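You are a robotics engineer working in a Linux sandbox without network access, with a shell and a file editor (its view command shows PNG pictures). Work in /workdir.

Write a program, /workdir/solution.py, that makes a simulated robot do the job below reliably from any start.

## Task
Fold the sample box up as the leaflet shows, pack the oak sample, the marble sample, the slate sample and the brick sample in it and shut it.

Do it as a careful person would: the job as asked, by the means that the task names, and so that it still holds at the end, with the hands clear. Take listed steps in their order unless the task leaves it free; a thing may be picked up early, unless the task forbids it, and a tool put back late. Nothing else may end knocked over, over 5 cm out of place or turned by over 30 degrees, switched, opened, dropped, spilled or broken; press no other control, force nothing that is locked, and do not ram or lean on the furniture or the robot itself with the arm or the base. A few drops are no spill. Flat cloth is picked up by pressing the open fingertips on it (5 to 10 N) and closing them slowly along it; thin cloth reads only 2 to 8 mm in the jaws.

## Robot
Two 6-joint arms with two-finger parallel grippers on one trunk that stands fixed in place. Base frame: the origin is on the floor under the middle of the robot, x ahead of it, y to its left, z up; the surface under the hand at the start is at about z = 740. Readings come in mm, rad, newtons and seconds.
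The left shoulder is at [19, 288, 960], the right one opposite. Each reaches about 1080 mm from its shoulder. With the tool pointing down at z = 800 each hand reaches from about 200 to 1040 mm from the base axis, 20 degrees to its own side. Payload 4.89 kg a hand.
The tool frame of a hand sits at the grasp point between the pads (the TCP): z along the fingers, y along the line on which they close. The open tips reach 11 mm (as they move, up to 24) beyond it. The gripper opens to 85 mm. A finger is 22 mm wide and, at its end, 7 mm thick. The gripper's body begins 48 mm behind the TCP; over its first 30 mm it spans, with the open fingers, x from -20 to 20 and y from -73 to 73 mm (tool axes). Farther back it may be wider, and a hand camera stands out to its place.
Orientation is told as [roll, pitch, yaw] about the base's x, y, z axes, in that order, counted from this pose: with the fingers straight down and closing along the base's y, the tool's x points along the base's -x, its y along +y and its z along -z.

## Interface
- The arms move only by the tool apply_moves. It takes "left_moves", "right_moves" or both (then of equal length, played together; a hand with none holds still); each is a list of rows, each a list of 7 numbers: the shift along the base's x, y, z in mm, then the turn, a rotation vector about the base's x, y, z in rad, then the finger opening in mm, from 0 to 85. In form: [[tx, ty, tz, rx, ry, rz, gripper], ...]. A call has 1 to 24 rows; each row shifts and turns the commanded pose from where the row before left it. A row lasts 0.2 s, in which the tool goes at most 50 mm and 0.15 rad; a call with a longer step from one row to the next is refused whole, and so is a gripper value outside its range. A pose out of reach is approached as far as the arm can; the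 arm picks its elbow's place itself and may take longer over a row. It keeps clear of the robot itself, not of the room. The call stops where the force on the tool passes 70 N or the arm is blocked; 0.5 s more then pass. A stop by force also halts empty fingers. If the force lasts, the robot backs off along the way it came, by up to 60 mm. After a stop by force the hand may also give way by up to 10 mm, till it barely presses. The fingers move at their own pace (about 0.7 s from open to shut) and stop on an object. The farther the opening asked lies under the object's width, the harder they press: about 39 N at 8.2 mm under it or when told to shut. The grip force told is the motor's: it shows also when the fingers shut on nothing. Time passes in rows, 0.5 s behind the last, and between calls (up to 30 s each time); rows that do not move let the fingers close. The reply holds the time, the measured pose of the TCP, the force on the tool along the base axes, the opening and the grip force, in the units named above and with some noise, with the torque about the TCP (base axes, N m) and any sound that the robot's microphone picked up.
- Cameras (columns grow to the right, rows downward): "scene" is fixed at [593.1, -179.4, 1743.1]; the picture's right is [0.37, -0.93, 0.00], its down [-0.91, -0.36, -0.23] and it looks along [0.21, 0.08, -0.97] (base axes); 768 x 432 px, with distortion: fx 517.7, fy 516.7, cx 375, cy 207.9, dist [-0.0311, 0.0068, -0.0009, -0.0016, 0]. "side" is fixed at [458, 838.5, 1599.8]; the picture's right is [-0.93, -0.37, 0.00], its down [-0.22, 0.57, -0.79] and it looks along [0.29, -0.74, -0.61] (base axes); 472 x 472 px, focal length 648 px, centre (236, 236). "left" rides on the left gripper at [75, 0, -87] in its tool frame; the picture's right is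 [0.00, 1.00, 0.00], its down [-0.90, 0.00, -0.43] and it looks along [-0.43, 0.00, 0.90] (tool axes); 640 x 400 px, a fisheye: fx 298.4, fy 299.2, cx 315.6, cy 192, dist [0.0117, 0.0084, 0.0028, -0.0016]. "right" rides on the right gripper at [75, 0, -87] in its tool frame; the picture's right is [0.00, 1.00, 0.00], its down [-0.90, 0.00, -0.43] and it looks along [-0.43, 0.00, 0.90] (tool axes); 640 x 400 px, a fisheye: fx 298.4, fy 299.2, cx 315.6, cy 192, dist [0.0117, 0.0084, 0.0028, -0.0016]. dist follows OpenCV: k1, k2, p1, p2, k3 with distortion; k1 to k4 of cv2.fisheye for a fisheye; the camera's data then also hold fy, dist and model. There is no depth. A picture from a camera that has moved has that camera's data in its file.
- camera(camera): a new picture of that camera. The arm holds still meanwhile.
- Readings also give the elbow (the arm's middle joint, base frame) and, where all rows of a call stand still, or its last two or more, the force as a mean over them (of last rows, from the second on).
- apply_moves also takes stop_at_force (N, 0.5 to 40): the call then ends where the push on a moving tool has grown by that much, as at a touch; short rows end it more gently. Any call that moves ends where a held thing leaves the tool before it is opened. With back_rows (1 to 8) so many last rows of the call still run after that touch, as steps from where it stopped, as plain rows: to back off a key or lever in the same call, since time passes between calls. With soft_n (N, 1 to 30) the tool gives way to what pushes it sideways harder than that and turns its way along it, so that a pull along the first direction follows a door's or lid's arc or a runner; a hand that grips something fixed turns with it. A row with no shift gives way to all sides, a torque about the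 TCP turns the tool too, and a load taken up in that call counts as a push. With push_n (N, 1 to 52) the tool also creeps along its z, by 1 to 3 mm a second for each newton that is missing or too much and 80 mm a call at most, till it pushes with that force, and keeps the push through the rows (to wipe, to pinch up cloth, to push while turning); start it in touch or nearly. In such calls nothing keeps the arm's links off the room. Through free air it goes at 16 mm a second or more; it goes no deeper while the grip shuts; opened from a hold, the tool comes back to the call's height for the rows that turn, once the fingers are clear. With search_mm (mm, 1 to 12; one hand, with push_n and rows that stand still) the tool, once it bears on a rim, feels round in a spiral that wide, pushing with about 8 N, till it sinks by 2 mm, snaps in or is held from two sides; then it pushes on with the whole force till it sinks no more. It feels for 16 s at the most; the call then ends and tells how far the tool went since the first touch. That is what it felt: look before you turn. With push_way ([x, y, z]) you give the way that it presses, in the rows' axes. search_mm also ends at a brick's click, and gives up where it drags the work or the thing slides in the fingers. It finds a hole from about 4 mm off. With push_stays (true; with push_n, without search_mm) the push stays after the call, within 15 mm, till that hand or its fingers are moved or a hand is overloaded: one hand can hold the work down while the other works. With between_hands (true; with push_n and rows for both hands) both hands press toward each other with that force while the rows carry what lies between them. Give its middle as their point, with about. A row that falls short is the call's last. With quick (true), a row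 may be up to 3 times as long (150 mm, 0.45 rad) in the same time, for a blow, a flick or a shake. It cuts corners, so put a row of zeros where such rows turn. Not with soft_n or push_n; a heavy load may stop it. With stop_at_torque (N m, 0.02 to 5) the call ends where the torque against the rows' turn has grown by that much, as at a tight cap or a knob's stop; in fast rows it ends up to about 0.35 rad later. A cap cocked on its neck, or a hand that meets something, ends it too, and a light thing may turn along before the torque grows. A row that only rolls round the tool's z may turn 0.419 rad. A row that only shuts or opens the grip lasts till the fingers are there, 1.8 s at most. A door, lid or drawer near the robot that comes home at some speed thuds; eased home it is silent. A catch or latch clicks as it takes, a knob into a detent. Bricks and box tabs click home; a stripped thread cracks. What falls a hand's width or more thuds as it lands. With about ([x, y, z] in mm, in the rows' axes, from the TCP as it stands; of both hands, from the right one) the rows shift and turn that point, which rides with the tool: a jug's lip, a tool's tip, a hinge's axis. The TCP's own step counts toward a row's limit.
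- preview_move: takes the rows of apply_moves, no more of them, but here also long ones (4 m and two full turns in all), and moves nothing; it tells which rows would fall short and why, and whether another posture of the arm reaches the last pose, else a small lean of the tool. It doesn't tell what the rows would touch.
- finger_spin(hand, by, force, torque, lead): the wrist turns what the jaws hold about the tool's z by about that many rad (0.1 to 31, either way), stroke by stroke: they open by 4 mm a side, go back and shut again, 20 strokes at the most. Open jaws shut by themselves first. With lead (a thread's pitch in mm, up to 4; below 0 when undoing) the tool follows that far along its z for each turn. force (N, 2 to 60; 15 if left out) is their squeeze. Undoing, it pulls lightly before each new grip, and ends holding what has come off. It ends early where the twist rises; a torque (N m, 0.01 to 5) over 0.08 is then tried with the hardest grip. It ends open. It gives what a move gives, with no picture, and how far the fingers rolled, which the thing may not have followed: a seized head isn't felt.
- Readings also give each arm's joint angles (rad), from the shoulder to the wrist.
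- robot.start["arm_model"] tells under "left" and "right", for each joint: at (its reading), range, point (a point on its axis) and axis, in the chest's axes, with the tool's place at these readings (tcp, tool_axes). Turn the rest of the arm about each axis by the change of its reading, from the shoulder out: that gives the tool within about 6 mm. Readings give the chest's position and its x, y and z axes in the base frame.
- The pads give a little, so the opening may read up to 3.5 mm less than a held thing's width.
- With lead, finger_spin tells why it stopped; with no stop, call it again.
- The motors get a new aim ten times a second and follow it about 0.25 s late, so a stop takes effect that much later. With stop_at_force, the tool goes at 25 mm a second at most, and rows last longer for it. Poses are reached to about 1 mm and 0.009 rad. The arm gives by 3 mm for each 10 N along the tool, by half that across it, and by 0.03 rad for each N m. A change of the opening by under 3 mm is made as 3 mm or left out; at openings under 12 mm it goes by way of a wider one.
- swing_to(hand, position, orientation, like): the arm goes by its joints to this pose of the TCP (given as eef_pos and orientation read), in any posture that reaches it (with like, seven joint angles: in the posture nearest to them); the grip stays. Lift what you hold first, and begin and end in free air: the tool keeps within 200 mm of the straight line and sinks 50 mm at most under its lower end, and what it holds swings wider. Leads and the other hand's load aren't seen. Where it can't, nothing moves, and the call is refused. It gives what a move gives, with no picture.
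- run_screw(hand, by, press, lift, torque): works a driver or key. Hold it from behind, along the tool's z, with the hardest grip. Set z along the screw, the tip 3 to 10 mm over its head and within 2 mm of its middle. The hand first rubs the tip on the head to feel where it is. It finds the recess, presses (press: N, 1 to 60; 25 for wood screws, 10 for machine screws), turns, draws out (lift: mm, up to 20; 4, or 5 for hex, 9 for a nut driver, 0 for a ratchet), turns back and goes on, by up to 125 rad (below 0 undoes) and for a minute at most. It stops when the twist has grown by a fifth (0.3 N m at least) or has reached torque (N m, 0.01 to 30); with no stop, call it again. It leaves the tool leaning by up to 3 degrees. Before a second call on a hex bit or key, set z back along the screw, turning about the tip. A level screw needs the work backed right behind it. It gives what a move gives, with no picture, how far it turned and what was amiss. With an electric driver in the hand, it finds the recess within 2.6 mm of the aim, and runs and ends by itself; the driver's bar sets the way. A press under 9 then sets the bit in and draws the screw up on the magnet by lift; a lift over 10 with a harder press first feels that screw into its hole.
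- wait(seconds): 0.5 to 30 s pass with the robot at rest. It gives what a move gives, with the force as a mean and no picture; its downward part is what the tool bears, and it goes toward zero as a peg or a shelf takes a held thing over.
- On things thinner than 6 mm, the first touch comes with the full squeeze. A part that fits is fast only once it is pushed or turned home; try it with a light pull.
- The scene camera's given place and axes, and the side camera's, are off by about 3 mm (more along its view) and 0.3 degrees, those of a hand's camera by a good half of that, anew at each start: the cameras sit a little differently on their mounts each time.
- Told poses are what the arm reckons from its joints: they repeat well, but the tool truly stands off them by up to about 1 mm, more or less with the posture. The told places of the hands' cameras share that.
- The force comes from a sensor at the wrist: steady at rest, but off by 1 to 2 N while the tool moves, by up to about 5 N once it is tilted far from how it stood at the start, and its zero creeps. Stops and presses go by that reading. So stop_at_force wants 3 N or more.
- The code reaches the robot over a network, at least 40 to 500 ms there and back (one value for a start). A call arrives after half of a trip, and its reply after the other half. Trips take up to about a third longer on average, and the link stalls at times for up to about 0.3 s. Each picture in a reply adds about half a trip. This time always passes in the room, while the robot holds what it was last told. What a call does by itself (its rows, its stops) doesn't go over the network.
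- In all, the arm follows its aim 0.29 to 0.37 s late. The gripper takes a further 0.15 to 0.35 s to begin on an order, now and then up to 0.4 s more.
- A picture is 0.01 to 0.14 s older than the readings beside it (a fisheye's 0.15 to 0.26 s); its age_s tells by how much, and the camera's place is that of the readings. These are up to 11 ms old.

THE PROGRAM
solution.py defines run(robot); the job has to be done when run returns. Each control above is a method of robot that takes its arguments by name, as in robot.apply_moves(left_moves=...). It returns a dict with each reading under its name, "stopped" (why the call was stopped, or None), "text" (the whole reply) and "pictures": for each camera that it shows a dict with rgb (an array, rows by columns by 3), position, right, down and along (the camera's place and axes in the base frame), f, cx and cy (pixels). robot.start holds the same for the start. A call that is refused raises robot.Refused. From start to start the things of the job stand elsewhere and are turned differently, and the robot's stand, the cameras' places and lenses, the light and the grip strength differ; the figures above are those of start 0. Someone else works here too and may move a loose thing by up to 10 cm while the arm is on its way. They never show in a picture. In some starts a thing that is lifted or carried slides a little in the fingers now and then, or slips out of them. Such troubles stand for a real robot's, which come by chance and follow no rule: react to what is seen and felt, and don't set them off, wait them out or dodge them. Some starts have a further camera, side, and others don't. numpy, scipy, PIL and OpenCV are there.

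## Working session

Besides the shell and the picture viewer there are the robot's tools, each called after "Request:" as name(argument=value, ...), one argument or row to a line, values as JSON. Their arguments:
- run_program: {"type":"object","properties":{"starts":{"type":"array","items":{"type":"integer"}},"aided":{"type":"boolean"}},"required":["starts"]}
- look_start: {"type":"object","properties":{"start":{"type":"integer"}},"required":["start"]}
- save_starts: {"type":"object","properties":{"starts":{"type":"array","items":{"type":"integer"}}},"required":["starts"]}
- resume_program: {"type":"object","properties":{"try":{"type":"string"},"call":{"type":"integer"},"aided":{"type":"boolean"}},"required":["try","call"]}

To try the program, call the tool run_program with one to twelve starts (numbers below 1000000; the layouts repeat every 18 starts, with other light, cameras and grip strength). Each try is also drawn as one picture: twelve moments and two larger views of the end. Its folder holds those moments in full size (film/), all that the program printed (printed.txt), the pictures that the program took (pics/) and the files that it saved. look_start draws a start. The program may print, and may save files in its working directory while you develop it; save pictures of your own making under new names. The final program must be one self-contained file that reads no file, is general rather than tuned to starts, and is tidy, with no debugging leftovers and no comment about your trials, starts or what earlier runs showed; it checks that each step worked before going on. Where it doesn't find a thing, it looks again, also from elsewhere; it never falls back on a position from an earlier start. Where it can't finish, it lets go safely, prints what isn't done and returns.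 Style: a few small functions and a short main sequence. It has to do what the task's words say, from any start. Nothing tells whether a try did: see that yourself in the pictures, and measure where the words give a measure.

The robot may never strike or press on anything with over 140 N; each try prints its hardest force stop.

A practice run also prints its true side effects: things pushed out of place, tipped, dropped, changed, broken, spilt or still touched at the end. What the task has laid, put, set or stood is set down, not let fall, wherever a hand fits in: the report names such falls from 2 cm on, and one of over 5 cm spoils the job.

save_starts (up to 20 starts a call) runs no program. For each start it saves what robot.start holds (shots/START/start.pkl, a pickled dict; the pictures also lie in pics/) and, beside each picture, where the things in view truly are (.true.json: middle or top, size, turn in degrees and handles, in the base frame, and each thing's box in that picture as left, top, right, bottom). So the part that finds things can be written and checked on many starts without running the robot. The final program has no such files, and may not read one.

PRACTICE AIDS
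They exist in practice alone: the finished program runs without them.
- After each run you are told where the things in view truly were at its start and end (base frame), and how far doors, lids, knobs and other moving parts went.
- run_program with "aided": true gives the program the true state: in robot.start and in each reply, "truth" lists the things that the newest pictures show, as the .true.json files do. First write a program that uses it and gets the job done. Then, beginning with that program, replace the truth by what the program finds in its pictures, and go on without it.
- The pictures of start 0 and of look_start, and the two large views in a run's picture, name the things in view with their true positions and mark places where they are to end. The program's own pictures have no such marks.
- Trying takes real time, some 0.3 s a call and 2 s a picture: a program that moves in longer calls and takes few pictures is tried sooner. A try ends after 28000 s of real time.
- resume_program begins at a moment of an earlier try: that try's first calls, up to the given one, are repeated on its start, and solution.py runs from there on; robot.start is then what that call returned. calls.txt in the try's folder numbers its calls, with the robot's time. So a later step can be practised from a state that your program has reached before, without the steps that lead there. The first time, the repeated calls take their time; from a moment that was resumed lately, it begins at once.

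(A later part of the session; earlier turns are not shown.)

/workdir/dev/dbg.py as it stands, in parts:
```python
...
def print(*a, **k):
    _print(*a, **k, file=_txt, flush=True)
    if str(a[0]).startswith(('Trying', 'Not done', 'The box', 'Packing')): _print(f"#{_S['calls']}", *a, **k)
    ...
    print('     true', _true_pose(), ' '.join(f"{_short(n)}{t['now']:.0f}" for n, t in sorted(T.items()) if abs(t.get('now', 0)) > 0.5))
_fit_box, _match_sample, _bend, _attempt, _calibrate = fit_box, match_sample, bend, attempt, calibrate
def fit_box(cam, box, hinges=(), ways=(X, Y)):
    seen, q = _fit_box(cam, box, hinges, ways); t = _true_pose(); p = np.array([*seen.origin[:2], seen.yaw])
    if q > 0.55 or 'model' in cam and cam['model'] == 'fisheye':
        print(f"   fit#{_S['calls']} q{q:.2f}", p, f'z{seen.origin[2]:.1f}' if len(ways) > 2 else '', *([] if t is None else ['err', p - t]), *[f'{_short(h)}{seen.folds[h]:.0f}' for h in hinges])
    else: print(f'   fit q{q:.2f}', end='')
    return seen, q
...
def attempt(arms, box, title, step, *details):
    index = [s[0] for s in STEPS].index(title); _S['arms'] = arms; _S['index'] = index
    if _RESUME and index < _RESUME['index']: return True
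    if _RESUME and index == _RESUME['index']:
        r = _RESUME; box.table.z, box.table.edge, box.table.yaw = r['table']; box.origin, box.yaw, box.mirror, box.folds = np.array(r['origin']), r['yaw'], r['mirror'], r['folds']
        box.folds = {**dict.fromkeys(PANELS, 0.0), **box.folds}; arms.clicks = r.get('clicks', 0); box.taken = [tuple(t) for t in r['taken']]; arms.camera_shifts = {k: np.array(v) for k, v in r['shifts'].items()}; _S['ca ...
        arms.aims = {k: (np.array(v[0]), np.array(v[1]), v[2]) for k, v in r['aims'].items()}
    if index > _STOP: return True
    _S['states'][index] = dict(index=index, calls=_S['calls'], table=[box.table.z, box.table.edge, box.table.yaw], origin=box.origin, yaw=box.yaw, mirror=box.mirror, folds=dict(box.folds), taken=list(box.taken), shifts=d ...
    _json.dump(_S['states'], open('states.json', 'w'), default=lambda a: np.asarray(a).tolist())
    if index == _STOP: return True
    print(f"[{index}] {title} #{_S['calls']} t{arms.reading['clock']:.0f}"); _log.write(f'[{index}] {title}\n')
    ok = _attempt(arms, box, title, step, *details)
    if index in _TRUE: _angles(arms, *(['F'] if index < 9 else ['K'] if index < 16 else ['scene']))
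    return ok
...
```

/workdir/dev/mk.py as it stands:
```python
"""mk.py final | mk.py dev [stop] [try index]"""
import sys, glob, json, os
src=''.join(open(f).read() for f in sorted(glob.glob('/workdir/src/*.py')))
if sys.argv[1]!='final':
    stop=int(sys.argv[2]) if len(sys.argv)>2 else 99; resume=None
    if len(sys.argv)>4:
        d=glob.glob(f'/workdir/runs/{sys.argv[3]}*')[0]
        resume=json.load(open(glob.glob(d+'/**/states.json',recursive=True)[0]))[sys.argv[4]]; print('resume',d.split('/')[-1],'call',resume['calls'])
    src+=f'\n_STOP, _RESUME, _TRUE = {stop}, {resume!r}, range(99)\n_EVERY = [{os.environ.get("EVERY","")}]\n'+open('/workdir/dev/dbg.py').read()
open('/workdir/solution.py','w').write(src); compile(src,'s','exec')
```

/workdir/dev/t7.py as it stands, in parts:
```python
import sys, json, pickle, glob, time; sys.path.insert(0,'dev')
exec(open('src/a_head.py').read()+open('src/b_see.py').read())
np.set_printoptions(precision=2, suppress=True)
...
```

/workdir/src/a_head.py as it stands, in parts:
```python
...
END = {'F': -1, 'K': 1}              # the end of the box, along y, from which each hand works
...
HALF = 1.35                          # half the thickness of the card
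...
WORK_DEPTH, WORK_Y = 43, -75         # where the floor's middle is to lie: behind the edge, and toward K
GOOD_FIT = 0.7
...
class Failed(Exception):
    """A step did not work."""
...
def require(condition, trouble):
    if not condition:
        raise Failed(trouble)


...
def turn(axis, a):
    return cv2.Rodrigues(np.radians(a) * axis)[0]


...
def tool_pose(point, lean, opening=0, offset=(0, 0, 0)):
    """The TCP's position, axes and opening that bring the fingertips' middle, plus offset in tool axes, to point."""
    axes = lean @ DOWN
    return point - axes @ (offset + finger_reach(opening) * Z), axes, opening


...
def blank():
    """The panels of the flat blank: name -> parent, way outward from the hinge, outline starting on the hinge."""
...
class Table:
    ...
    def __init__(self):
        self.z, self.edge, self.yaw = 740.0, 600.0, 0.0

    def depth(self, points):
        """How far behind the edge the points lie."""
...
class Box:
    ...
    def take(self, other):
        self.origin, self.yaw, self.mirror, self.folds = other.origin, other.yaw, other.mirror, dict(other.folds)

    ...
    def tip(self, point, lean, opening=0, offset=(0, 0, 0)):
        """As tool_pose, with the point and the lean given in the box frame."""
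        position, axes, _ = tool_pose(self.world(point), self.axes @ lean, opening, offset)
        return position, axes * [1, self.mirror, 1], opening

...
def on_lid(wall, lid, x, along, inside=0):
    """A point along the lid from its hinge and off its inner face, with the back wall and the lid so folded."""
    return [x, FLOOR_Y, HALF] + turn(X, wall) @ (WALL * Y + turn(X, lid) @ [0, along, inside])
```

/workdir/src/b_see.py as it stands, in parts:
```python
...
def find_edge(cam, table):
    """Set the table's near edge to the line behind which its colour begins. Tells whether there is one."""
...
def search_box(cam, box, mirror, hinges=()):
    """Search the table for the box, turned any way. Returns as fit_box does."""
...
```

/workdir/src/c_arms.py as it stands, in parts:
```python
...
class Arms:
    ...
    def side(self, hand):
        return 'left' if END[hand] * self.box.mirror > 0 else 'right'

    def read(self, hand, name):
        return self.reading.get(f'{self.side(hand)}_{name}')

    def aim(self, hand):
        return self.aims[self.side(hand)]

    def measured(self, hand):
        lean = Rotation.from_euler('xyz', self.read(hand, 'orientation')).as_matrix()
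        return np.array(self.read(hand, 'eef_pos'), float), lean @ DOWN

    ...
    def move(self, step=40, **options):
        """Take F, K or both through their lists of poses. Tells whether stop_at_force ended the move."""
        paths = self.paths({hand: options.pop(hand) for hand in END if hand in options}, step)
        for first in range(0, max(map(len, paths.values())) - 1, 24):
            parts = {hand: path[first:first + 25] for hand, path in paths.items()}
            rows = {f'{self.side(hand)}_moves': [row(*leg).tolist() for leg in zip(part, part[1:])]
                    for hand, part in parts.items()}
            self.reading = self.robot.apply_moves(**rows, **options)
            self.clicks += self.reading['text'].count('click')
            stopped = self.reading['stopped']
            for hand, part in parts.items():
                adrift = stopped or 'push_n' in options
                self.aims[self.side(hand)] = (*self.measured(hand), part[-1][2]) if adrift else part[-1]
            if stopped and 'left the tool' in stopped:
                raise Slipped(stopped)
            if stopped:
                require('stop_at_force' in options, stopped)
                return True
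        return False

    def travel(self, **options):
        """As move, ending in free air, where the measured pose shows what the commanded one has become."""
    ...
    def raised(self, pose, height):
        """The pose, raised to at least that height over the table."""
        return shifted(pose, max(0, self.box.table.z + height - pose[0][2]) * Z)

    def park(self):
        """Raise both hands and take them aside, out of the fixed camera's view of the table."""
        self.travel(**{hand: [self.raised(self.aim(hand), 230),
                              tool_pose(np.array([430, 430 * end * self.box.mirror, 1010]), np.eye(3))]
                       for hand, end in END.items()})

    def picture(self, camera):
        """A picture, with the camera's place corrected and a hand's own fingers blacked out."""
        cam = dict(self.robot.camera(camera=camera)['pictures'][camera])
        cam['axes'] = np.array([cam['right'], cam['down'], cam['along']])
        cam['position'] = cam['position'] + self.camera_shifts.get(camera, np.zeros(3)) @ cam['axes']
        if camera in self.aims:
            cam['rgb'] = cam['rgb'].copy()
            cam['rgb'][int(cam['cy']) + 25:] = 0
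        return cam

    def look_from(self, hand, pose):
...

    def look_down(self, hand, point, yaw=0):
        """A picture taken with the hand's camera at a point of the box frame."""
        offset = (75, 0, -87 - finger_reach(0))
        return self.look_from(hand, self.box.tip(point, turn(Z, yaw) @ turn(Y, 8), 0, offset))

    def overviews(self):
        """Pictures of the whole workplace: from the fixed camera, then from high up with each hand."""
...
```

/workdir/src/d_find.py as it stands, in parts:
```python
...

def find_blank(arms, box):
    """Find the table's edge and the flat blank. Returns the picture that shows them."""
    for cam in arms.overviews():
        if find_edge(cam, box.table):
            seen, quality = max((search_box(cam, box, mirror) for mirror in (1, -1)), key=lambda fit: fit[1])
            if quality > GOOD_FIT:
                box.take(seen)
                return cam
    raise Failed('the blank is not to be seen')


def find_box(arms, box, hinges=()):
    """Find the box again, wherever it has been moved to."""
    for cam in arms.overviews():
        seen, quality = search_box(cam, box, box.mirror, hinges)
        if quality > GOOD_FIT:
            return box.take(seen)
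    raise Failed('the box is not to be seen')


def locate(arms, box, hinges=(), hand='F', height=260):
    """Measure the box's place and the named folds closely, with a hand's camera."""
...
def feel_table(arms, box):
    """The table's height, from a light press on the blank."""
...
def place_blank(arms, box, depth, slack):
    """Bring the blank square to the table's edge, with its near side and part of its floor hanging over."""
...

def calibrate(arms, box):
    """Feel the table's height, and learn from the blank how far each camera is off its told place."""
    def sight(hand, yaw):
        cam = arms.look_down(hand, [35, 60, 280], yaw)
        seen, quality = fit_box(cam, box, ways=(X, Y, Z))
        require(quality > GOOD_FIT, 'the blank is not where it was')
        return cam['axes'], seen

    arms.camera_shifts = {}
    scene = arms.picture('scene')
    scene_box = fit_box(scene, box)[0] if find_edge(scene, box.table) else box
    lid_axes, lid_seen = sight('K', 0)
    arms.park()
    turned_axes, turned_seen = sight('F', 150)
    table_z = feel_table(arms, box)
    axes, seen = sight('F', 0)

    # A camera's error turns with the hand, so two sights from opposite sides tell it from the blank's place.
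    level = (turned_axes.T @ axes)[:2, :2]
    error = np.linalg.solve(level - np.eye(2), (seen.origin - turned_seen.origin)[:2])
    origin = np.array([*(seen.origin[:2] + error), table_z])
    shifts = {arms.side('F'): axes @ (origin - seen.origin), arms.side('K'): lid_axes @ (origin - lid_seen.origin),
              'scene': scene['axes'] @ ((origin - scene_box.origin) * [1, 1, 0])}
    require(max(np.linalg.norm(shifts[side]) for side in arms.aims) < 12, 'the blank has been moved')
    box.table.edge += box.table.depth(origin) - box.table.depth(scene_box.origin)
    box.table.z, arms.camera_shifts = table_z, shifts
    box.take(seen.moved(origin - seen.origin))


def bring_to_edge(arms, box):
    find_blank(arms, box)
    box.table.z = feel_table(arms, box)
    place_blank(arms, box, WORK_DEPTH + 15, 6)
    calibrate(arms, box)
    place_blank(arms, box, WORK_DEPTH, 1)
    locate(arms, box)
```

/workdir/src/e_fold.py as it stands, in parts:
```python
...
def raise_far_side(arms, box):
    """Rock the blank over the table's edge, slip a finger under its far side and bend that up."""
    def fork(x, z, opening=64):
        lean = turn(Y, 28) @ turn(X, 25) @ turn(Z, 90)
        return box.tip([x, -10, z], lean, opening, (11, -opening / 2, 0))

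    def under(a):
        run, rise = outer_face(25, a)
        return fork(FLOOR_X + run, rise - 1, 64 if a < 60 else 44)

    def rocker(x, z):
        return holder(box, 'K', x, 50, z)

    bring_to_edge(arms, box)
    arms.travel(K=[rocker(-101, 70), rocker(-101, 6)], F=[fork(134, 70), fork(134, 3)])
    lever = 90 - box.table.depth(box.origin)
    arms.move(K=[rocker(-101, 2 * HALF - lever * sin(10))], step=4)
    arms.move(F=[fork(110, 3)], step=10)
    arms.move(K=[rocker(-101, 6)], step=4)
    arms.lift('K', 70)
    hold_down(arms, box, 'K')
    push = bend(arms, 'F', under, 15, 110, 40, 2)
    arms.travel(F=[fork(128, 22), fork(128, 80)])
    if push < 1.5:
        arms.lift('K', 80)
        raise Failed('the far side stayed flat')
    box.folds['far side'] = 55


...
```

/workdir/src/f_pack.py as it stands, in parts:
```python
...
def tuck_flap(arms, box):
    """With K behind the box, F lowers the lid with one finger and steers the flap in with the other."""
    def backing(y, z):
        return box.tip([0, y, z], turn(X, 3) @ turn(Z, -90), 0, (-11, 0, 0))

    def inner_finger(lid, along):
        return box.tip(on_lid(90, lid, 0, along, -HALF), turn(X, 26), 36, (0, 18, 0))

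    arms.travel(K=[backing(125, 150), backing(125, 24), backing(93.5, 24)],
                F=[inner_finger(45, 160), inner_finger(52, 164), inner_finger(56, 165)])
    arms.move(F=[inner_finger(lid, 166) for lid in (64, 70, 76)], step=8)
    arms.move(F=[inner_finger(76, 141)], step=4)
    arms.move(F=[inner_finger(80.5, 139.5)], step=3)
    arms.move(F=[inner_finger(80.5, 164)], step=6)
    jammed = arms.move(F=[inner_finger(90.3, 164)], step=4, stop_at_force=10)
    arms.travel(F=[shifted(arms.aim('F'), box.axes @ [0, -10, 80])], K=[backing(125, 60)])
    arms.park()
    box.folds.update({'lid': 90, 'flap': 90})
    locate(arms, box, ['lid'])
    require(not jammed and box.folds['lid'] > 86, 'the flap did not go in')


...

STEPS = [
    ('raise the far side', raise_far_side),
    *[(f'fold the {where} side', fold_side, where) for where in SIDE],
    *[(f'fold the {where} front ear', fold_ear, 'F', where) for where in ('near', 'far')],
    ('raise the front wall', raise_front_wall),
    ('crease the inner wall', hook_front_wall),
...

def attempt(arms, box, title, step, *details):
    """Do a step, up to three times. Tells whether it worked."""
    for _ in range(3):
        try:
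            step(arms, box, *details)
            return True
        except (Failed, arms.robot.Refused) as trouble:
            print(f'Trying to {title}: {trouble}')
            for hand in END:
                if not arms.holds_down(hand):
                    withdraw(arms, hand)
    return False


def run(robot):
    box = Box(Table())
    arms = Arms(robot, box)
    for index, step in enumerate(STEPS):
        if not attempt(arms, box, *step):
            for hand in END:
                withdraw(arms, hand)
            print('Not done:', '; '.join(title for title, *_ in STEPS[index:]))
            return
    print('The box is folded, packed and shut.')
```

```bash
cd /workdir && python3 - <<'EOF'
import re
def sub(f,a,b):
    s=open(f).read(); assert s.count(a)==1,(f,a,s.count(a)); open(f,'w').write(s.replace(a,b))
sub('src/a_head.py','''        self.z, self.edge, self.yaw = 740.0, 600.0, 0.0
''','''        self.z, self.edge, self.yaw = 740.0, 600.0, 0.0
        self.picture = None    # shows the edge before the blank hides it
''')
sub('src/c_arms.py','''            stopped = self.reading['stopped']
            for hand, part in parts.items():
                adrift = stopped or 'push_n' in options
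                self.aims[self.side(hand)] = (*self.measured(hand), part[-1][2]) if adrift else part[-1]
''','''            stopped, short = self.reading['stopped'], 'out of reach' in self.reading['text']
            for hand, part in parts.items():
                adrift = stopped or short or 'push_n' in options
                self.aims[self.side(hand)] = (*self.measured(hand), part[-1][2]) if adrift else part[-1]
            require(not short, 'a pose is out of reach')
''')
sub('src/c_arms.py','''        self.travel(**{hand: [self.raised(self.aim(hand), 230),
                              tool_pose(np.array([430, 430 * end * self.box.mirror, 1010]), np.eye(3))]
                       for hand, end in END.items()})

    def picture(self, camera):
        """A picture, with the camera's place corrected and a hand's own fingers blacked out."""
        cam = dict(self.robot.camera(camera=camera)['pictures'][camera])
        cam['axes'] = np.array([cam['right'], cam['down'], cam['along']])
        cam['position'] = cam['position'] + self.camera_shifts.get(camera, np.zeros(3)) @ cam['axes']
        if camera in self.aims:
            cam['rgb'] = cam['rgb'].copy()
            cam['rgb'][int(cam['cy']) + 25:] = 0
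        return cam
''','''        for hand in END:
            if self.aim(hand)[0][2] < self.box.table.z + 230:
                with suppress(Failed):
                    self.travel(**{hand: [self.raised(self.aim(hand), 230)]})
        self.travel(**{hand: [tool_pose(np.array([430, 430 * end * self.box.mirror, 1010]), np.eye(3))]
                       for hand, end in END.items()})

    def corrected(self, cam):
        """The picture, with its camera in the place where it has been found to be."""
        return dict(cam, position=cam['told'] + self.camera_shifts.get(cam['name'], np.zeros(3)) @ cam['axes'])

    def picture(self, camera):
        """A new picture, with a hand's own fingers blacked out."""
        cam = dict(self.robot.camera(camera=camera)['pictures'][camera], name=camera)
        cam.update(told=cam['position'], axes=np.array([cam['right'], cam['down'], cam['along']]))
        if camera in self.aims:
            cam['rgb'] = cam['rgb'].copy()
            cam['rgb'][int(cam['cy']) + 25:] = 0
        return self.corrected(cam)
''')
s=open('src/d_find.py').read()
a=s.index('def find_blank'); b=s.index('def find_box')
s=s[:a]+'''def find_blank(arms, box):
    """Find the flat blank. Returns the picture that shows it."""
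    for cam in arms.overviews():
        seen, quality = max((search_box(cam, box, mirror) for mirror in (1, -1)), key=lambda fit: fit[1])
        if quality > GOOD_FIT:
            box.take(seen)
            return cam
    raise Failed('the blank is not to be seen')


'''+s[b:]
a=s.index('def calibrate')
s=s[:a]+'''def survey(arms, box):
    """Find the table's edge and feel its height."""
    box.table.picture = next((cam for cam in arms.overviews() if find_edge(cam, box.table)), None)
    require(box.table.picture, "the table's edge is not to be seen")
    find_blank(arms, box)
    box.table.z = feel_table(arms, box)


def calibrate(arms, box):
    """Bring the blank within close sight, and learn from it how far each camera is off its told place."""
    def sight(hand, y, yaw):
        cam = arms.look_down(hand, [35, y, 280], yaw)
        seen, quality = fit_box(cam, box, ways=(X, Y, Z))
        require(quality > GOOD_FIT, 'the blank is not where it was')
        return cam['axes'], seen

    arms.camera_shifts = {}
    place_blank(arms, box, WORK_DEPTH + 15, 5)
    scene = arms.picture('scene')
    scene_seen, scene_quality = fit_box(scene, box)
    lid_axes, lid_seen = sight('K', 190, 0)
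    arms.park()
    turned_axes, turned_seen = sight('F', 30, 150)
    table_z = feel_table(arms, box)
    axes, seen = sight('F', 30, 0)

    # A camera's error turns with the hand, so two sights from opposite sides tell it from the blank's place.
    level = (turned_axes.T @ axes)[:2, :2]
    error = np.linalg.solve(level - np.eye(2), (seen.origin - turned_seen.origin)[:2])
    origin = np.array([*(seen.origin[:2] + error), table_z])
    shifts = {arms.side('F'): axes @ (origin - seen.origin), arms.side('K'): lid_axes @ (origin - lid_seen.origin)}
    require(max(map(np.linalg.norm, shifts.values())) < 12, 'the blank has been moved')
    if scene_quality > GOOD_FIT:
        shifts['scene'] = scene['axes'] @ ((origin - scene_seen.origin) * [1, 1, 0])
    box.table.z, arms.camera_shifts = table_z, shifts
    find_edge(arms.corrected(box.table.picture), box.table)
'''
open('src/d_find.py','w').write(s)
sub('src/e_fold.py','''    bring_to_edge(arms, box)
''','''    place_blank(arms, box, WORK_DEPTH, 1)
    locate(arms, box)
''')
sub('src/f_pack.py','''STEPS = [
''','''STEPS = [
    ('find the table and the blank', survey),
    ('calibrate the cameras', calibrate),
''')
s=open('dev/dbg.py').read()
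s=s.replace("index = [s[0] for s in STEPS].index(title);","index = [s[0] for s in STEPS].index(title) - 2;")
s=s.replace("_fit_box, _match_sample, _bend, _attempt, _calibrate = fit_box, match_sample, bend, attempt, calibrate","_fit_box, _match_sample, _bend, _attempt = fit_box, match_sample, bend, attempt")
a=s.index('def calibrate'); b=s.index('def attempt')
s=s[:a]+s[b:]
s=s.replace("    if index in _TRUE:","    if index < 0: print('   cal', f'edge {box.table.edge:.1f} {box.table.yaw} z {box.table.z:.1f}', *arms.camera_shifts.values())\n    if index in _TRUE:")
open('dev/dbg.py','w').write(s)
EOF
sed -n '/\[22\]/,$p' runs/041_start14/moves.txt | cut -c1-200 | head -40; EVERY=22 python3 dev/mk.py dev 23 041_start14 22
```

```text
[22] tuck the flap in
318 712.5 apply_moves |F [ -0.2 -61.5 125.1] F[ 0.6  0.6 -0.6] g36.0 |K [ -0.4 105.2  23.3] F[-0.1  0.  -0.3] g0.0 
319 715.0 apply_moves |F [ -0.5 -85.7  74. ] F[0.7 0.6 1. ] g36.0 |K [ -0.5 105.   23.6] F[-0.1  0.5  0.2] g0.0 
320 717.2 apply_moves |F [  0.1 -62.3  67.5] F[ 0.1 -2.1  0.1] g36.4 |K [ -0.5 105.4  23.6] F[-0.1  2.7  0.1] g0.0 
321 718.7 apply_moves |F [  0.2 -63.3  57.3] F[ 2.2 -2.9  1. ] g37.2 |K [ -0.5 105.4  23.6] F[-0.6  2.9  0.1] g0.0 
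322 720.4 apply_moves |F [ -0.4 -85.8  60.2] F[0.1 2.8 1.8] g36.8 |K [ -0.5 105.   23.6] F[0.  0.4 0.1] g0.0 
323 721.8 apply_moves |F [ -0.5 -86.6  59.7] F[0.4 2.7 2.2] g36.8 |K [ -0.5 105.   23.6] F[-0.2  0.1  0. ] g0.0 
324 723.1 apply_moves |F [ -0.5 -96.6 138.8] F[ 0.   1.5 -0.5] g36.0 |K [ -0.6 136.3  61.1] F[ 0.6 -0.2  0.3] g0.0 
325 727.2 apply_moves |F [-215.1 -353.3  268.7] F[ 0.   0.2 -0.3] g0.0 |K [-213.9  506.3  269.6] F[ 0.1 -0.2  0.5] g0.0 
326 730.7 apply_moves |F [ 89.1 -39.2 138.1] F[ 0.2 -0.5 -0.7] g0.0 |K [-213.8  506.3  269.8] F[ 0.9 -0.3  0.7] g0.0 
328 732.5 apply_moves |F [ 96.6 -33.7 187.9] F[ 0.1 -0.1 -0.5] g0.0 |K [-218.6  509.   269.8] F[0.7 0.2 0.8] g0.0 
329 736.8 apply_moves |F [  0.8 -60.7 125.9] F[ 0.2  0.8 -0.5] g36.0 |K [ -0.2 105.4  24. ] F[ 0.8 -0.3  0.5] g0.0 
330 739.3 apply_moves |F [  0.8 -85.5  74.8] F[ 0.5  0.8 -0.3] g36.0 |K [ -0.1 105.4  24.4] F[ 0.6 -0.3  0.7] g0.0 
331 741.5 apply_moves |F [  1.4 -62.6  69. ] F[-0.5 -4.2  0.8] g36.8 |K [ -0.2 106.1  24.3] F[-0.   2.7  0.7] g0.0 
332 743.0 apply_moves |F [  2.1 -64.2  60.3] F[ 0.2 -6.4  5.7] g37.2 |K [ -0.2 106.2  24.3] F[1.  3.7 0.6] g0.0 
333 744.7 apply_moves |F [  1.  -85.6  60.5] F[ 0.2  1.2 -0.9] g36.0 |K [ -0.2 104.7  24.1] F[ 0.3 -0.5  0.7] g0.0 
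334 746.0 apply_moves |F [  1.2 -85.9  59.9] F[0.4 2.1 1.7] g36.4 |K [ -0.2 104.8  24.2] F[0.1 0.2 0.9] g0.0 
335 747.4 apply_moves |F [  1.  -96.1 139.2] F[ 0.1  0.7 -1.2] g36.0 |K [ -0.3 136.4  60.3] F[ 0.5 -0.3 -0.2] g0.0 
336 751.5 apply_moves |F [-213.4 -350.5  268.7] F[0.2 0.1 0.3] g0.0 |K [-218.4  509.6  268.7] F[-0.3 -0.6  0.2] g0.0 
337 755.0 apply_moves |F [ 88.6 -40.  139.3] F[-0.3 -0.4 -0.8] g0.0 |K [-218.5  509.7  269. ] F[0.5 0.  0.2] g0.0 
339 756.8 apply_moves |F [ 94.9 -37.9 189.1] F[-0.1 -0.5 -1. ] g0.0 |K [-213.1  514.9  269. ] F[0.7 0.1 0.5] g0.0 
340 761.1 apply_moves |F [ -0.5 -60.4 126.3] F[ 0.2  1.  -0.5] g36.0 |K [ -0.4 104.9  23.3] F[0.2 1.6 0. ] g0.0 
341 763.6 apply_moves |F [ -0.9 -85.3  74.6] F[ 0.   1.  -0.7] g36.0 |K [ -0.4 104.6  23.7] F[0.1 1.5 0.5] g0.0 
342 765.8 apply_moves |F [  0.5 -62.9  68.1] F[ 0.4 -5.2  1.1] g37.2 |K [ -0.3 105.5  23.6] F[0.2 3.9 0.6] g0.0 
343 767.3 apply_moves |F [  0.2 -63.4  58.4] F[ 0.6 -6.   0.5] g37.2 |K [ -0.3 105.7  23.6] F[0.  4.7 0.9] g0.0 
344 769.0 apply_moves |F [ -0.7 -85.5  60.1] F[ 0.6  0.9 -0.3] g36.0 |K [  0.  104.7  23.8] F[1.  1.5 0.4] g0.0 
345 771.3 apply_moves |F [ -0.  -88.2  33.3] F[0.  0.3 1.2] g36.4 |K [ -0.2 104.4  23.6] F[ 0.9 -0.1 -0.1] g0.0 
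346 772.7 apply_moves |F [ -0.7 -98.  113.1] F[-0.1  0.6 -1. ] g36.0 |K [  0.7 134.9  61.3] F[ 0.2 -0.1 -0.4] g0.0 
347 776.8 apply_moves |F [-216.1 -345.1  269.3] F[-0.5  0.2 -0.5] g0.0 |K [-212.9  514.1  269. ] F[ 0.5 -0.7 -0.2] g0.0 
348 780.3 apply_moves |F [ 89.  -39.3 138.1] F[-0.1 -0.1 -0.3] g0.0 |K [-212.5  514.2  269. ] F[ 1.3 -0.5  0.4] g0.0 
[23] push the box onto the table
351 783.4 apply_moves |F [-121.2    0.7   18.1] F[-0.2 -0.2 -0.4] g84.8 |K [-219.7  512.1  269. ] F[ 0.1 -0.1 -0.1] g0.0 
352 787.0 apply_moves |F [-16.3   0.1  18.6] F[-1.9 -0.   0.2] g84.8 |K [-219.8  512.   269. ] F[ 0.4 -0.3  0.1] g0.0 
353 788.5 apply_moves |F [-39.8  -0.1 100.4] F[-0.1 -0.3 -0.4] g84.8 |K [-219.7  512.   269. ] F[ 0.1 -0.1 -0.1] g0.0 
354 792.0 apply_moves |F [-211.2 -348.1  270.5] F[ 0.5  0.4 -0.5] g0.0 |K [-219.7  512.   269. ] F[ 0.3 -0.2  0.1] g0.0 
resume 041_start14 call 317
```

Request:
resume_program(
  try="041_start14",
  call=317,
  aided=true,
)

```text
start 14: the program ran to its end; ended at 797 s after 109 calls; force stops 0; side effects: none; picture: runs/042_start14/film.png
truly, at the start (base frame, mm): sample box middle [736.0, -139.0, 741.0], turned -175.0 degrees; oak sample middle [958.0, 83.0, 753.0], turned -87.0 degrees; sample box inside top [736.0, -140.0, 743.0], turned -175.0 degrees; marble sample middle [958.0, 4.0, 753.0], turned -94.0 degrees; slate sample middle [958.0, -75.0, 753.0], turned -92.0 degrees; brick sample middle [958.0, -154.0, 753.0], turned -85.0 degrees; sample box right back ear middle [640.0, -258.0, 741.0], turned to 0.0 degrees (shut 90.0, open 0.0); sample box right lid wing middle [658.0, -366.0, 741.0], turned to 0.0 degrees (shut 90.0, open 0.0); sample box right side middle [630.0, -147.0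, 741.0], turned to 0.0 degrees (shut 90.0, open 0.0); sample box back wall middle [745.0, -249.0, 741.0], turned to -0.0 degrees (shut 90.0, open 0.0); sample box lid middle [754.0, -355.0, 741.0], turned to 0.0 degrees (shut 90.0, open 0.0); sample box right front ear middle [621.0, -35.0, 741.0], turned to 0.0 degrees (shut 90.0, open 0.0); sample box inner wall middle [723.0, 18.0, 741.0], turned to 0.0 degrees (shut 90.0, open 0.0); sample box wall top middle [725.0, -5.0, 741.0], turned to 0.0 degrees (shut 90.0, open 0.0); sample box front wall middle [727.0, -28.0, 741.0], turned to -0.0 degrees (shut 90.0, open 0.0); sample box lid flap middle [763.0, -456.0, 741.0], turned to 0.0 degrees (shut 90.0, open 0.0)
truly, at the end (base frame, mm): sample box middle [645.0, 84.0, 741.0], turned -179.0 degrees; oak sample middle [674.0, 115.0, 751.0], turned -89.0 degrees; sample box inside top [645.0, 83.0, 743.0], turned -179.0 degrees; marble sample middle [613.0, 46.0, 751.0], turned -89.0 degrees; slate sample middle [676.0, 48.0, 751.0], turned -89.0 degrees; brick sample middle [613.0, 113.0, 751.0], turned -89.0 degrees; sample box left lid wing middle [728.0, 81.0, 766.0], turned to 87.1 degrees (shut 90.0, open 0.0); sample box left side middle [731.0, 85.0, 761.0], turned to 89.5 degrees (shut 90.0, open 0.0); sample box left front ear middle [706.0, 173.0, 761.0], turned to 89.5 degrees (shut 90.0, open 0.0); sample box lid middle [645.0, 77.0, 781.0], turned to 93.1 degrees (shut 90.0, open 0.0); sample box wall top middle [644.0, 173.0, 780.0], turned to 93.6 degrees (shut 90.0, open 0.0); sample box lid flap middle [644.0, 165.0, 766.0], turned to 86.0 degrees (shut 90.0, open 0.0); sample box inner wall middle [644.0, 169.0, 761.0], turned to 85.3 degrees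 (shut 90.0, open 0.0); sample box front wall middle [644.0, 176.0, 761.0], turned to 89.2 degrees (shut 90.0, open 0.0); sample box left back ear middle [710.0, -3.0, 761.0], turned to 89.2 degrees (shut 90.0, open 0.0); sample box back wall middle [646.0, -8.0, 761.0], turned to 86.7 degrees (shut 90.0, open 0.0)
truly, parts that move: sample box right back ear turns from 90 (shut) to 0 (open) degrees: 0 at the start, -52 to 153.2 on the way, 89.2 at the end; sample box right lid wing turns from 90 (shut) to 0 (open) degrees: 0 at the start, -0.8 to 113.6 on the way, 87.1 at the end; sample box right side turns from 90 (shut) to 0 (open) degrees: 0 at the start, 0 to 152.3 on the way, 89.7 at the end; sample box back wall turns from 90 (shut) to 0 (open) degrees: -0 at the start, -0 to 90.6 on the way, 86.7 at the end; sample box lid turns from 90 (shut) to 0 (open) degrees: 0 at the start, -2.5 to 93.1 on the way, 93.1 at the end; sample box right front ear turns from 90 (shut) to 0 (open) degrees: 0 at the start, -52.1 to 152.2 on the way, 89.5 at the end; sample box inner wall turns from 90 (shut) to 0 (open) degrees: 0 at the start, 0 to 109.6 on the way, 85.3 at the end; sample box wall top turns from 90 (shut) to 0 (open) degrees: 0 at the start, 0 to 95.5 on the way, 93.6 at the end
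#351 Trying to tuck the flap in: the flap did not go in
#388 Trying to tuck the flap in: the flap did not go in
#426 The box is folded, packed and shut.
```

```bash
cd /workdir && cat runs/042_start14/moves.txt | cut -c1-170; cat runs/042_start14/log.txt | cut -c1-200
```

```text
[22] tuck the flap in
318 712.5 apply_moves |F [ -0.5 -61.3 125. ] F[ 0.   0.4 -1. ] g36.0 |K [ -0.7 104.6  24. ] F[-0.1  1.7  0.5] g0.0 
        bw91 fw89 in85 Lwg87 lid64 flap64 Rwg87 top94
321 715.3 apply_moves |F [ -0.8 -85.6  73.7] F[0.8 1.2 0.3] g36.0 |K [ -0.6 105.1  23.6] F[-0.1  0.2  0.2] g0.0 
        bw91 fw89 in85 Lfe90 lid75 flap64 Rfe90 top94
324 717.7 apply_moves |F [ -0.1 -62.3  67.5] F[ 0.1 -2.9  0.5] g36.4 |K [ -0.7 105.5  23.6] F[-0.4  2.4  0. ] g0.0 
        bw90 fw89 in85 Lfe90 lid76 flap96 Rfe90 top94
327 719.5 apply_moves |F [  0.1 -63.5  56.7] F[-0.3 -3.6  1.1] g37.2 |K [ -0.7 105.4  23.6] F[-0.3  2.8  0.3] g0.0 
        bw90 fw89 in85 Lfe90 lid80 flap96 Rfe90 top94
330 721.5 apply_moves |F [ -0.3 -86.1  60.2] F[-1.2  2.3  1.3] g36.4 |K [ -0.7 104.9  23.7] F[0.1 0.3 0.4] g0.0 
        bw90 fw89 in85 Lfe90 lid80 flap90 Rfe90 top94
333 723.1 apply_moves |F [  0.3 -85.9  59.6] F[0.4 2.5 2.7] g36.4 |K [ -0.7 105.   23.7] F[0.3 0.1 0.7] g0.0 
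        bw87 fw89 in85 Lfe90 lid83 flap87 Rfe90 top94
336 724.7 apply_moves |F [ -0.5 -96.2 139.1] F[-0.4  1.1 -0.9] g36.0 |K [ -0.8 136.6  59.7] F[ 0.3 -0.5  0. ] g0.0 
        bw87 fw89 in85 Lfe90 lid83 flap87 Rfe90 top94
339 726.1 apply_moves |F [ -0.5 -96.2 209. ] F[ 0.7  1.1 -0.9] g36.0 |K [ -0.6 136.3  59.7] F[-0.1 -0.2  0.3] g0.0 
        bw87 Lwg87 lid83 flap87 Rwg87 top94
342 727.9 apply_moves |F [ -0.3 -96.1 208.6] F[ 0.3  0.5 -1. ] g36.0 |K [ -1.3 136.3 204.8] F[ 0.7 -0.3  0.6] g0.0 
        bw87 fw89 in85 Lfe90 lid83 flap87 Rfe90 top94
345 731.5 apply_moves |F [-215.3 -354.4  268.9] F[0.2 0.4 0. ] g0.0 |K [-213.7  506.   269.8] F[-0.1 -0.4  0.2] g0.0 
        fw89 in85 flap87 Rfe90 top94
348 735.3 apply_moves |F [ 88.6 -40.5 138.2] F[ 0.6 -0.4 -0.5] g0.0 |K [-212.9  506.1  269.8] F[ 0.9 -0.8  0.7] g0.0 
        bw87 fw89 in85 Lfe90 Lwg87 lid83 flap87 top94
352 737.4 apply_moves |F [ 95.5 -36.4 187.5] F[-0.3 -0.8 -0.8] g0.0 |K [-212.5  510.5  269.8] F[ 0.7 -0.7  0.7] g0.0 
        bw87 fw89 in85 Lfe90 Lwg87 lid83 flap87 top94
355 742.0 apply_moves |F [  0.7 -60.8 125.9] F[ 0.2  0.4 -0.3] g36.0 |K [  0.5 104.3  23.8] F[-0.2  1.9  0.8] g0.0 
        bw87 fw89 in85 Lwg87 lid83 flap87 Rwg87 top94
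358 744.8 apply_moves |F [  0.1 -85.9  74.7] F[ 0.   0.8 -0.5] g36.0 |K [  0.3 104.1  23.9] F[ 0.5  0.1 -0.7] g0.0 
        bw87 fw89 in85 Lfe90 lid83 flap87 Rfe90 top94
361 747.2 apply_moves |F [  0.7 -63.5  69.4] F[ 0.4 -5.3  0.8] g37.2 |K [  0.3 105.2  23.9] F[-0.2  3.2  0.2] g0.0 
        bw86 fw89 in85 Lfe90 lid84 flap86 Rfe90 top94
364 749.0 apply_moves |F [  1.9 -64.7  60.9] F[-0.6 -7.4  7.8] g37.2 |K [  0.3 105.8  23.9] F[ 0.   4.2 -0.2] g0.0 
        bw86 fw91 in85 Lfe90 lid85 flap87 Rfe90 top94
367 751.0 apply_moves |F [  0.  -86.   61.2] F[ 0.5  1.1 -0.7] g36.0 |K [  0.1 104.   23.7] F[0.5 0.5 0.6] g0.0 
        bw86 fw89 in85 Lfe90 lid84 flap85 Rfe90 top94
370 752.6 apply_moves |F [  0.8 -86.   60. ] F[1.  2.2 1.1] g36.4 |K [  0.2 104.   23.7] F[0.7 0.2 0.6] g0.0 
        bw86 fw89 in85 Lfe90 lid85 flap84 Rfe90 top94
373 754.2 apply_moves |F [  0.2 -96.5 139.5] F[-0.3  0.5 -0.8] g36.0 |K [  0.9 135.3  59.6] F[-0.1 -0.3  0.1] g0.0 
        bw86 fw89 in85 Lfe90 lid85 flap84 Rfe90 top94
376 755.6 apply_moves |F [  0.  -96.5 208.1] F[ 0.6  0.8 -0.8] g36.0 |K [  1.  135.3  59.5] F[ 0.2 -0.5  0.4] g0.0 
        bw86 Lwg87 lid85 flap84 Rwg87 top94
379 757.4 apply_moves |F [  0.1 -96.4 208.1] F[ 0.5  1.  -0.9] g36.0 |K [  0.3 135.6 206.7] F[ 0.2 -0.   0.3] g0.0 
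        bw86 fw89 in85 Lfe90 lid85 flap84 Rfe90 top94
382 761.0 apply_moves |F [-216.9 -348.   270.3] F[-0.4  0.6 -0.3] g0.0 |K [-214.3  510.6  268.9] F[ 0.5 -0.2 -0.1] g0.0 
        fw89 in85 flap84 Rfe90 top94
385 764.8 apply_moves |F [ 89.5 -39.8 139.3] F[-0.1 -0.8 -0.8] g0.0 |K [-214.   510.6  269.4] F[ 0.5 -0.3  0.7] g0.0 
        bw86 fw89 in85 Lfe90 Lwg87 lid85 flap84 top94
389 766.9 apply_moves |F [ 97.  -38.9 189.1] F[ 0.5 -0.3 -1.1] g0.0 |K [-210.3  513.9  269.4] F[ 0.3 -0.5  0.7] g0.0 
        bw86 fw89 in85 Lfe90 Lwg87 lid85 flap84 top94
392 771.6 apply_moves |F [ -0.5 -60.6 126.5] F[ 0.1  0.8 -0.8] g36.0 |K [ -0.1 104.8  24.7] F[ 0.5 -0.   0.4] g0.0 
        bw86 fw89 in85 Lwg87 lid85 flap84 Rwg87 top94
395 774.4 apply_moves |F [ -0.6 -85.5  74.3] F[ 0.2  0.3 -0.8] g36.0 |K [ -0.1 104.7  25. ] F[0.2 1.5 0.7] g0.0 
        bw86 fw89 in85 Lfe90 lid85 flap85 Rfe90 top94
398 776.9 apply_moves |F [ -0.2 -63.1  68.7] F[-0.6 -5.6  0.5] g37.2 |K [  0.  105.7  24.8] F[0.1 3.8 1. ] g0.0 
        bw86 fw89 in85 Lfe90 lid85 flap88 Rfe90 top94
401 778.6 apply_moves |F [  0.5 -63.7  58.1] F[ 0.1 -5.8  0.5] g37.2 |K [  0.  105.9  24.8] F[0.  4.4 1.2] g0.0 
        bw86 fw89 in85 Lfe90 lid88 flap90 Rfe90 top94
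404 780.6 apply_moves |F [ -0.1 -85.5  61.1] F[ 0.   0.5 -0.8] g36.0 |K [ -0.2 104.8  25.1] F[0.5 1.6 1.7] g0.0 
        bw86 fw89 in85 Lfe90 lid88 flap88 Rfe90 top94
407 783.3 apply_moves |F [  0.3 -88.   33.7] F[-0.6  0.4  1.4] g36.4 |K [ -0.2 104.5  25. ] F[0.5 0.1 1.1] g0.0 
        bw87 fw89 in85 Lfe90 lid93 flap86 Rfe90 top94
410 784.9 apply_moves |F [ -0.4 -97.8 112.5] F[ 0.   0.8 -1.3] g36.0 |K [  0.3 135.8  60.8] F[ 0.3 -0.   0. ] g0.0 
        bw87 fw89 in85 Lfe90 lid93 flap86 Rfe90 top94
413 786.5 apply_moves |F [ -0.7 -97.9 209.1] F[ 0.2  0.4 -1.3] g36.0 |K [  0.2 135.7  61. ] F[-0.2 -0.2  0.2] g0.0 
        bw87 Lwg87 lid93 flap86 Rwg87 top94
416 788.4 apply_moves |F [ -0.5 -97.8 209.1] F[ 0.2  0.6 -1.5] g36.0 |K [  0.1 135.7 206.9] F[ 0.2 -0.   0.9] g0.0 
        bw87 fw89 in85 Lfe90 lid93 flap86 Rfe90 top94
419 792.0 apply_moves |F [-218.3 -344.7  268.7] F[ 0.2 -0.  -0.2] g0.0 |K [-209.1  513.7  270.2] F[ 0.1 -0.6  0. ] g0.0 
        fw89 in85 flap86 Rfe90 top94
422 795.8 apply_moves |F [ 88.3 -39.5 139.9] F[-0.5 -0.1 -0.7] g0.0 |K [-208.9  513.9  270.2] F[-0.3  0.2  0.8] g0.0 
        bw87 fw89 in85 Lfe90 Lwg87 lid93 flap86 top94
[22] tuck the flap in #317 t708
   fit#351 q0.93 [644.9  80.   -0.2]  err [ 0.5 -1.6 -1.1] lid92
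Trying to tuck the flap in: the flap did not go in
   fit#388 q0.90 [644.7  81.8  -0.6]  err [ 0.3 -1.9 -1.5] lid97
Trying to tuck the flap in: the flap did not go in
   fit#425 q0.91 [644.7  82.3   0.7]  err [-0.1 -2.   0.1] lid94
     true [644.9  84.3   0.6] bw87 fw89 in85 Lbe89 Lfe90 Lwg87 Ls90 lid93 flap86 top94
The box is folded, packed and shut.
```

```bash
cd /workdir && cat > dev/sub.py <<'EOF'
def sub(f,a,b):
    f='/workdir/src/'+f if '/' not in f else f
    s=open(f).read(); assert s.count(a)==1,(f,a,s.count(a)); open(f,'w').write(s.replace(a,b))
EOF
python3 - <<'EOF'
import sys; sys.path.insert(0,'dev')
from sub import sub
sub('f_pack.py','''    def inner_finger(lid, along):
        return box.tip(on_lid(90, lid, 0, along, -HALF), turn(X, 26), 36, (0, 18, 0))
''','''    def inner_finger(lid, along, lean=26):
        return box.tip(on_lid(90, lid, 0, along, -HALF), turn(X, lean), 36, (0, 18, 0))
''')
sub('f_pack.py','''    arms.move(F=[inner_finger(80.5, 139.5)], step=3)
    arms.move(F=[inner_finger(80.5, 164)], step=6)
    jammed = arms.move(F=[inner_finger(90.3, 164)], step=4, stop_at_force=10)
''','''    arms.move(F=[inner_finger(80.5, 139), inner_finger(84, 136.5, 15)], step=2)
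    arms.move(F=[inner_finger(84, 164, 15)], step=6)
    jammed = arms.move(F=[inner_finger(90.3, 164, 15)], step=4, stop_at_force=10)
''')
sub('f_pack.py','''    locate(arms, box, ['lid'])
    require(not jammed and box.folds['lid'] > 86, 'the flap did not go in')
''','''    locate(arms, box)
    from_the_side, _ = fit_box(arms.look_down('F', [-100, -20, 230], lean=-20), box, ['lid'], ways=())
    require(not jammed and from_the_side.folds['lid'] > 86, 'the flap did not go in')
''')
sub('c_arms.py','''    def look_down(self, hand, point, yaw=0):''','''    def look_down(self, hand, point, yaw=0, lean=8):''')
sub('c_arms.py','turn(Z, yaw) @ turn(Y, 8), 0, offset','turn(Z, yaw) @ turn(Y, lean), 0, offset')
EOF
EVERY=22 python3 dev/mk.py dev 23 041_start14 22
```

```text
resume 041_start14 call 317
```

Request:
resume_program(
  try="041_start14",
  call=317,
  aided=true,
)

```text
start 14: the program ran to its end; ended at 740 s after 39 calls; force stops 0; side effects: none; picture: runs/043_start14/film.png
truly, at the start (base frame, mm): sample box middle [736.0, -139.0, 741.0], turned -175.0 degrees; oak sample middle [958.0, 83.0, 753.0], turned -87.0 degrees; sample box inside top [736.0, -140.0, 743.0], turned -175.0 degrees; marble sample middle [958.0, 4.0, 753.0], turned -94.0 degrees; slate sample middle [958.0, -75.0, 753.0], turned -92.0 degrees; brick sample middle [958.0, -154.0, 753.0], turned -85.0 degrees; sample box right back ear middle [640.0, -258.0, 741.0], turned to 0.0 degrees (shut 90.0, open 0.0); sample box right lid wing middle [658.0, -366.0, 741.0], turned to 0.0 degrees (shut 90.0, open 0.0); sample box right side middle [630.0, -147.0, 741.0], turned to 0.0 degrees (shut 90.0, open 0.0); sample box back wall middle [745.0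, -249.0, 741.0], turned to -0.0 degrees (shut 90.0, open 0.0); sample box lid middle [754.0, -355.0, 741.0], turned to 0.0 degrees (shut 90.0, open 0.0); sample box right front ear middle [621.0, -35.0, 741.0], turned to 0.0 degrees (shut 90.0, open 0.0); sample box inner wall middle [723.0, 18.0, 741.0], turned to 0.0 degrees (shut 90.0, open 0.0); sample box wall top middle [725.0, -5.0, 741.0], turned to 0.0 degrees (shut 90.0, open 0.0); sample box front wall middle [727.0, -28.0, 741.0], turned to -0.0 degrees (shut 90.0, open 0.0); sample box lid flap middle [763.0, -456.0, 741.0], turned to 0.0 degrees (shut 90.0, open 0.0)
truly, at the end (base frame, mm): sample box middle [644.0, 76.0, 741.0], turned -179.0 degrees; oak sample middle [673.0, 106.0, 751.0], turned -89.0 degrees; sample box inside top [644.0, 74.0, 743.0], turned -179.0 degrees; brick sample middle [612.0, 104.0, 751.0], turned -89.0 degrees; sample box lid middle [644.0, 71.0, 780.0], turned to 91.0 degrees (shut 90.0, open 0.0); sample box wall top middle [643.0, 165.0, 780.0], turned to 93.7 degrees (shut 90.0, open 0.0); sample box lid flap middle [643.0, 157.0, 764.0], turned to 89.0 degrees (shut 90.0, open 0.0); sample box inner wall middle [643.0, 161.0, 761.0], turned to 85.3 degrees (shut 90.0, open 0.0); sample box front wall middle [643.0, 168.0, 761.0], turned to 89.2 degrees (shut 90.0, open 0.0); sample box right lid wing middle [561.0, 72.0, 765.0], turned to 87.1 degrees (shut 90.0, open 0.0); sample box left lid wing middle [727.0, 74.0, 765.0], turned to 87.1 degrees (shut 90.0, open 0.0); sample box right side middle [557.0, 75.0, 761.0], turned to 89.7 degrees (shut 90.0, open 0.0); sample box left side middle [730.0, 77.0, 761.0], turned to 89.6 degrees (shut 90.0, open 0.0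); sample box right front ear middle [580.0, 164.0, 761.0], turned to 89.5 degrees (shut 90.0, open 0.0); sample box back wall middle [645.0, -16.0, 761.0], turned to 89.4 degrees (shut 90.0, open 0.0); sample box right back ear middle [580.0, -13.0, 761.0], turned to 89.5 degrees (shut 90.0, open 0.0)
truly, parts that move: sample box right back ear turns from 90 (shut) to 0 (open) degrees: 0 at the start, 0 to 89.5 on the way, 89.5 at the end; sample box right lid wing turns from 90 (shut) to 0 (open) degrees: 0 at the start, 0 to 87.1 on the way, 87.1 at the end; sample box right side turns from 90 (shut) to 0 (open) degrees: 0 at the start, 0 to 89.7 on the way, 89.7 at the end; sample box back wall turns from 90 (shut) to 0 (open) degrees: -0 at the start, -0 to 90.6 on the way, 89.4 at the end; sample box lid turns from 90 (shut) to 0 (open) degrees: 0 at the start, 0 to 91 on the way, 91 at the end; sample box right front ear turns from 90 (shut) to 0 (open) degrees: 0 at the start, 0 to 89.5 on the way, 89.5 at the end; sample box inner wall turns from 90 (shut) to 0 (open) degrees: 0 at the start, 0 to 85.3 on the way, 85.3 at the end; sample box wall top turns from 90 (shut) to 0 (open) degrees: 0 at the start, 0 to 93.7 on the way, 93.7 at the end
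#356 The box is folded, packed and shut.
```

```bash
cd /workdir && d=$(ls -d runs/043*); head -20 $d/moves.txt | cut -c1-170; cat $d/log.txt | cut -c1-200; ls $d/pics | tail -8
```

```text
[22] tuck the flap in
318 712.5 apply_moves |F [ -0.5 -61.3 125. ] F[ 0.   0.4 -1. ] g36.0 |K [ -0.7 104.6  24. ] F[-0.1  1.7  0.5] g0.0 
        bw91 fw89 in85 Lwg87 lid64 flap64 Rwg87 top94
321 715.4 apply_moves |F [ -0.8 -85.8  73.4] F[0.9 1.4 0.4] g36.0 |K [ -0.7 105.1  23.6] F[0.  0.2 0.3] g0.0 
        bw91 fw89 in85 Lwg87 lid75 flap64 Rwg87 top94
324 717.8 apply_moves |F [ -0.1 -62.3  67.5] F[-0.6 -2.6  0.7] g36.4 |K [ -0.7 105.5  23.6] F[-0.4  3.   0.2] g0.0 
        bw90 fw89 in85 Lwg87 lid76 flap96 Rfe90 Rwg87 top94
327 720.5 apply_moves |F [ -0.1 -63.1  51.1] F[ 1.8 -3.8  1.5] g36.8 |K [ -0.7 105.7  23.7] F[-0.2  3.3  0. ] g0.0 
        bw90 fw89 in85 Lwg87 lid84 flap93 Rfe90 Rwg87 top94
330 722.6 apply_moves |F [  0.3 -90.   53.2] F[-0.2  0.6 -0.5] g36.0 |K [ -0.7 104.9  23.6] F[-0.3  0.5  0. ] g0.0 
        bw90 fw89 in85 Lwg87 lid84 flap93 Rfe90 Rwg87 top94
333 724.6 apply_moves |F [  0.5 -90.4  35.6] F[ 0.2 -0.1  1.8] g36.0 |K [ -0.7 105.   23.7] F[-0.3  0.7  0.2] g0.0 
        bw89 fw89 in85 Lwg87 lid91 flap89 Rfe90 Rwg87 top94
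336 726.2 apply_moves |F [  -0.3 -100.3  115.2] F[ 0.5  0.7 -0.2] g36.0 |K [ -0.2 136.8  59.5] F[ 1.1 -0.6  0.6] g0.0 
        bw89 fw89 in85 Lwg87 lid91 flap89 Rwg87 top94
339 727.8 apply_moves |F [  -0.5 -100.5  206.2] F[ 0.4  0.4 -1. ] g36.0 |K [ -0.1 136.4  59.5] F[ 0.4 -0.6  0.5] g0.0 
        bw89 fw89 in85 Lwg87 lid91 flap89 Rwg87 top94
342 729.6 apply_moves |F [  -0.3 -100.4  206. ] F[ 0.6  0.5 -0.8] g36.0 |K [ -0.5 136.6 206.1] F[-0.  -0.2  0.2] g0.0 
        bw89 fw89 in85 Lwg87 lid91 flap89 Rwg87 top94
345 733.2 apply_moves |F [-215.6 -353.1  269.4] F[ 0.5 -0.5 -0.1] g0.0 |K [-213.8  506.   269.7] F[1.4 0.3 0.4] g0.0 
[22] tuck the flap in #317 t708
   fit#351 q0.98 [643.6  75.1   0.6]  err [-0.2 -0.9 -0.1]
   fit#355 q0.97 [643.6  75.1   0.6]  err [-0.2 -0.9 -0.1] lid90
     true [643.8  76.    0.6] bw89 fw89 in85 Lwg87 Ls90 lid91 flap89 Rbe90 Rfe90 Rwg87 Rs90 top94
The box is folded, packed and shut.
402_left.json
402_left.png
403_scene.json
403_scene.png
404_left.json
404_left.png
405_scene.json
405_scene.png
```

```bash
cd /workdir && python3 dev/mk.py dev
```

```text
(no output)
```

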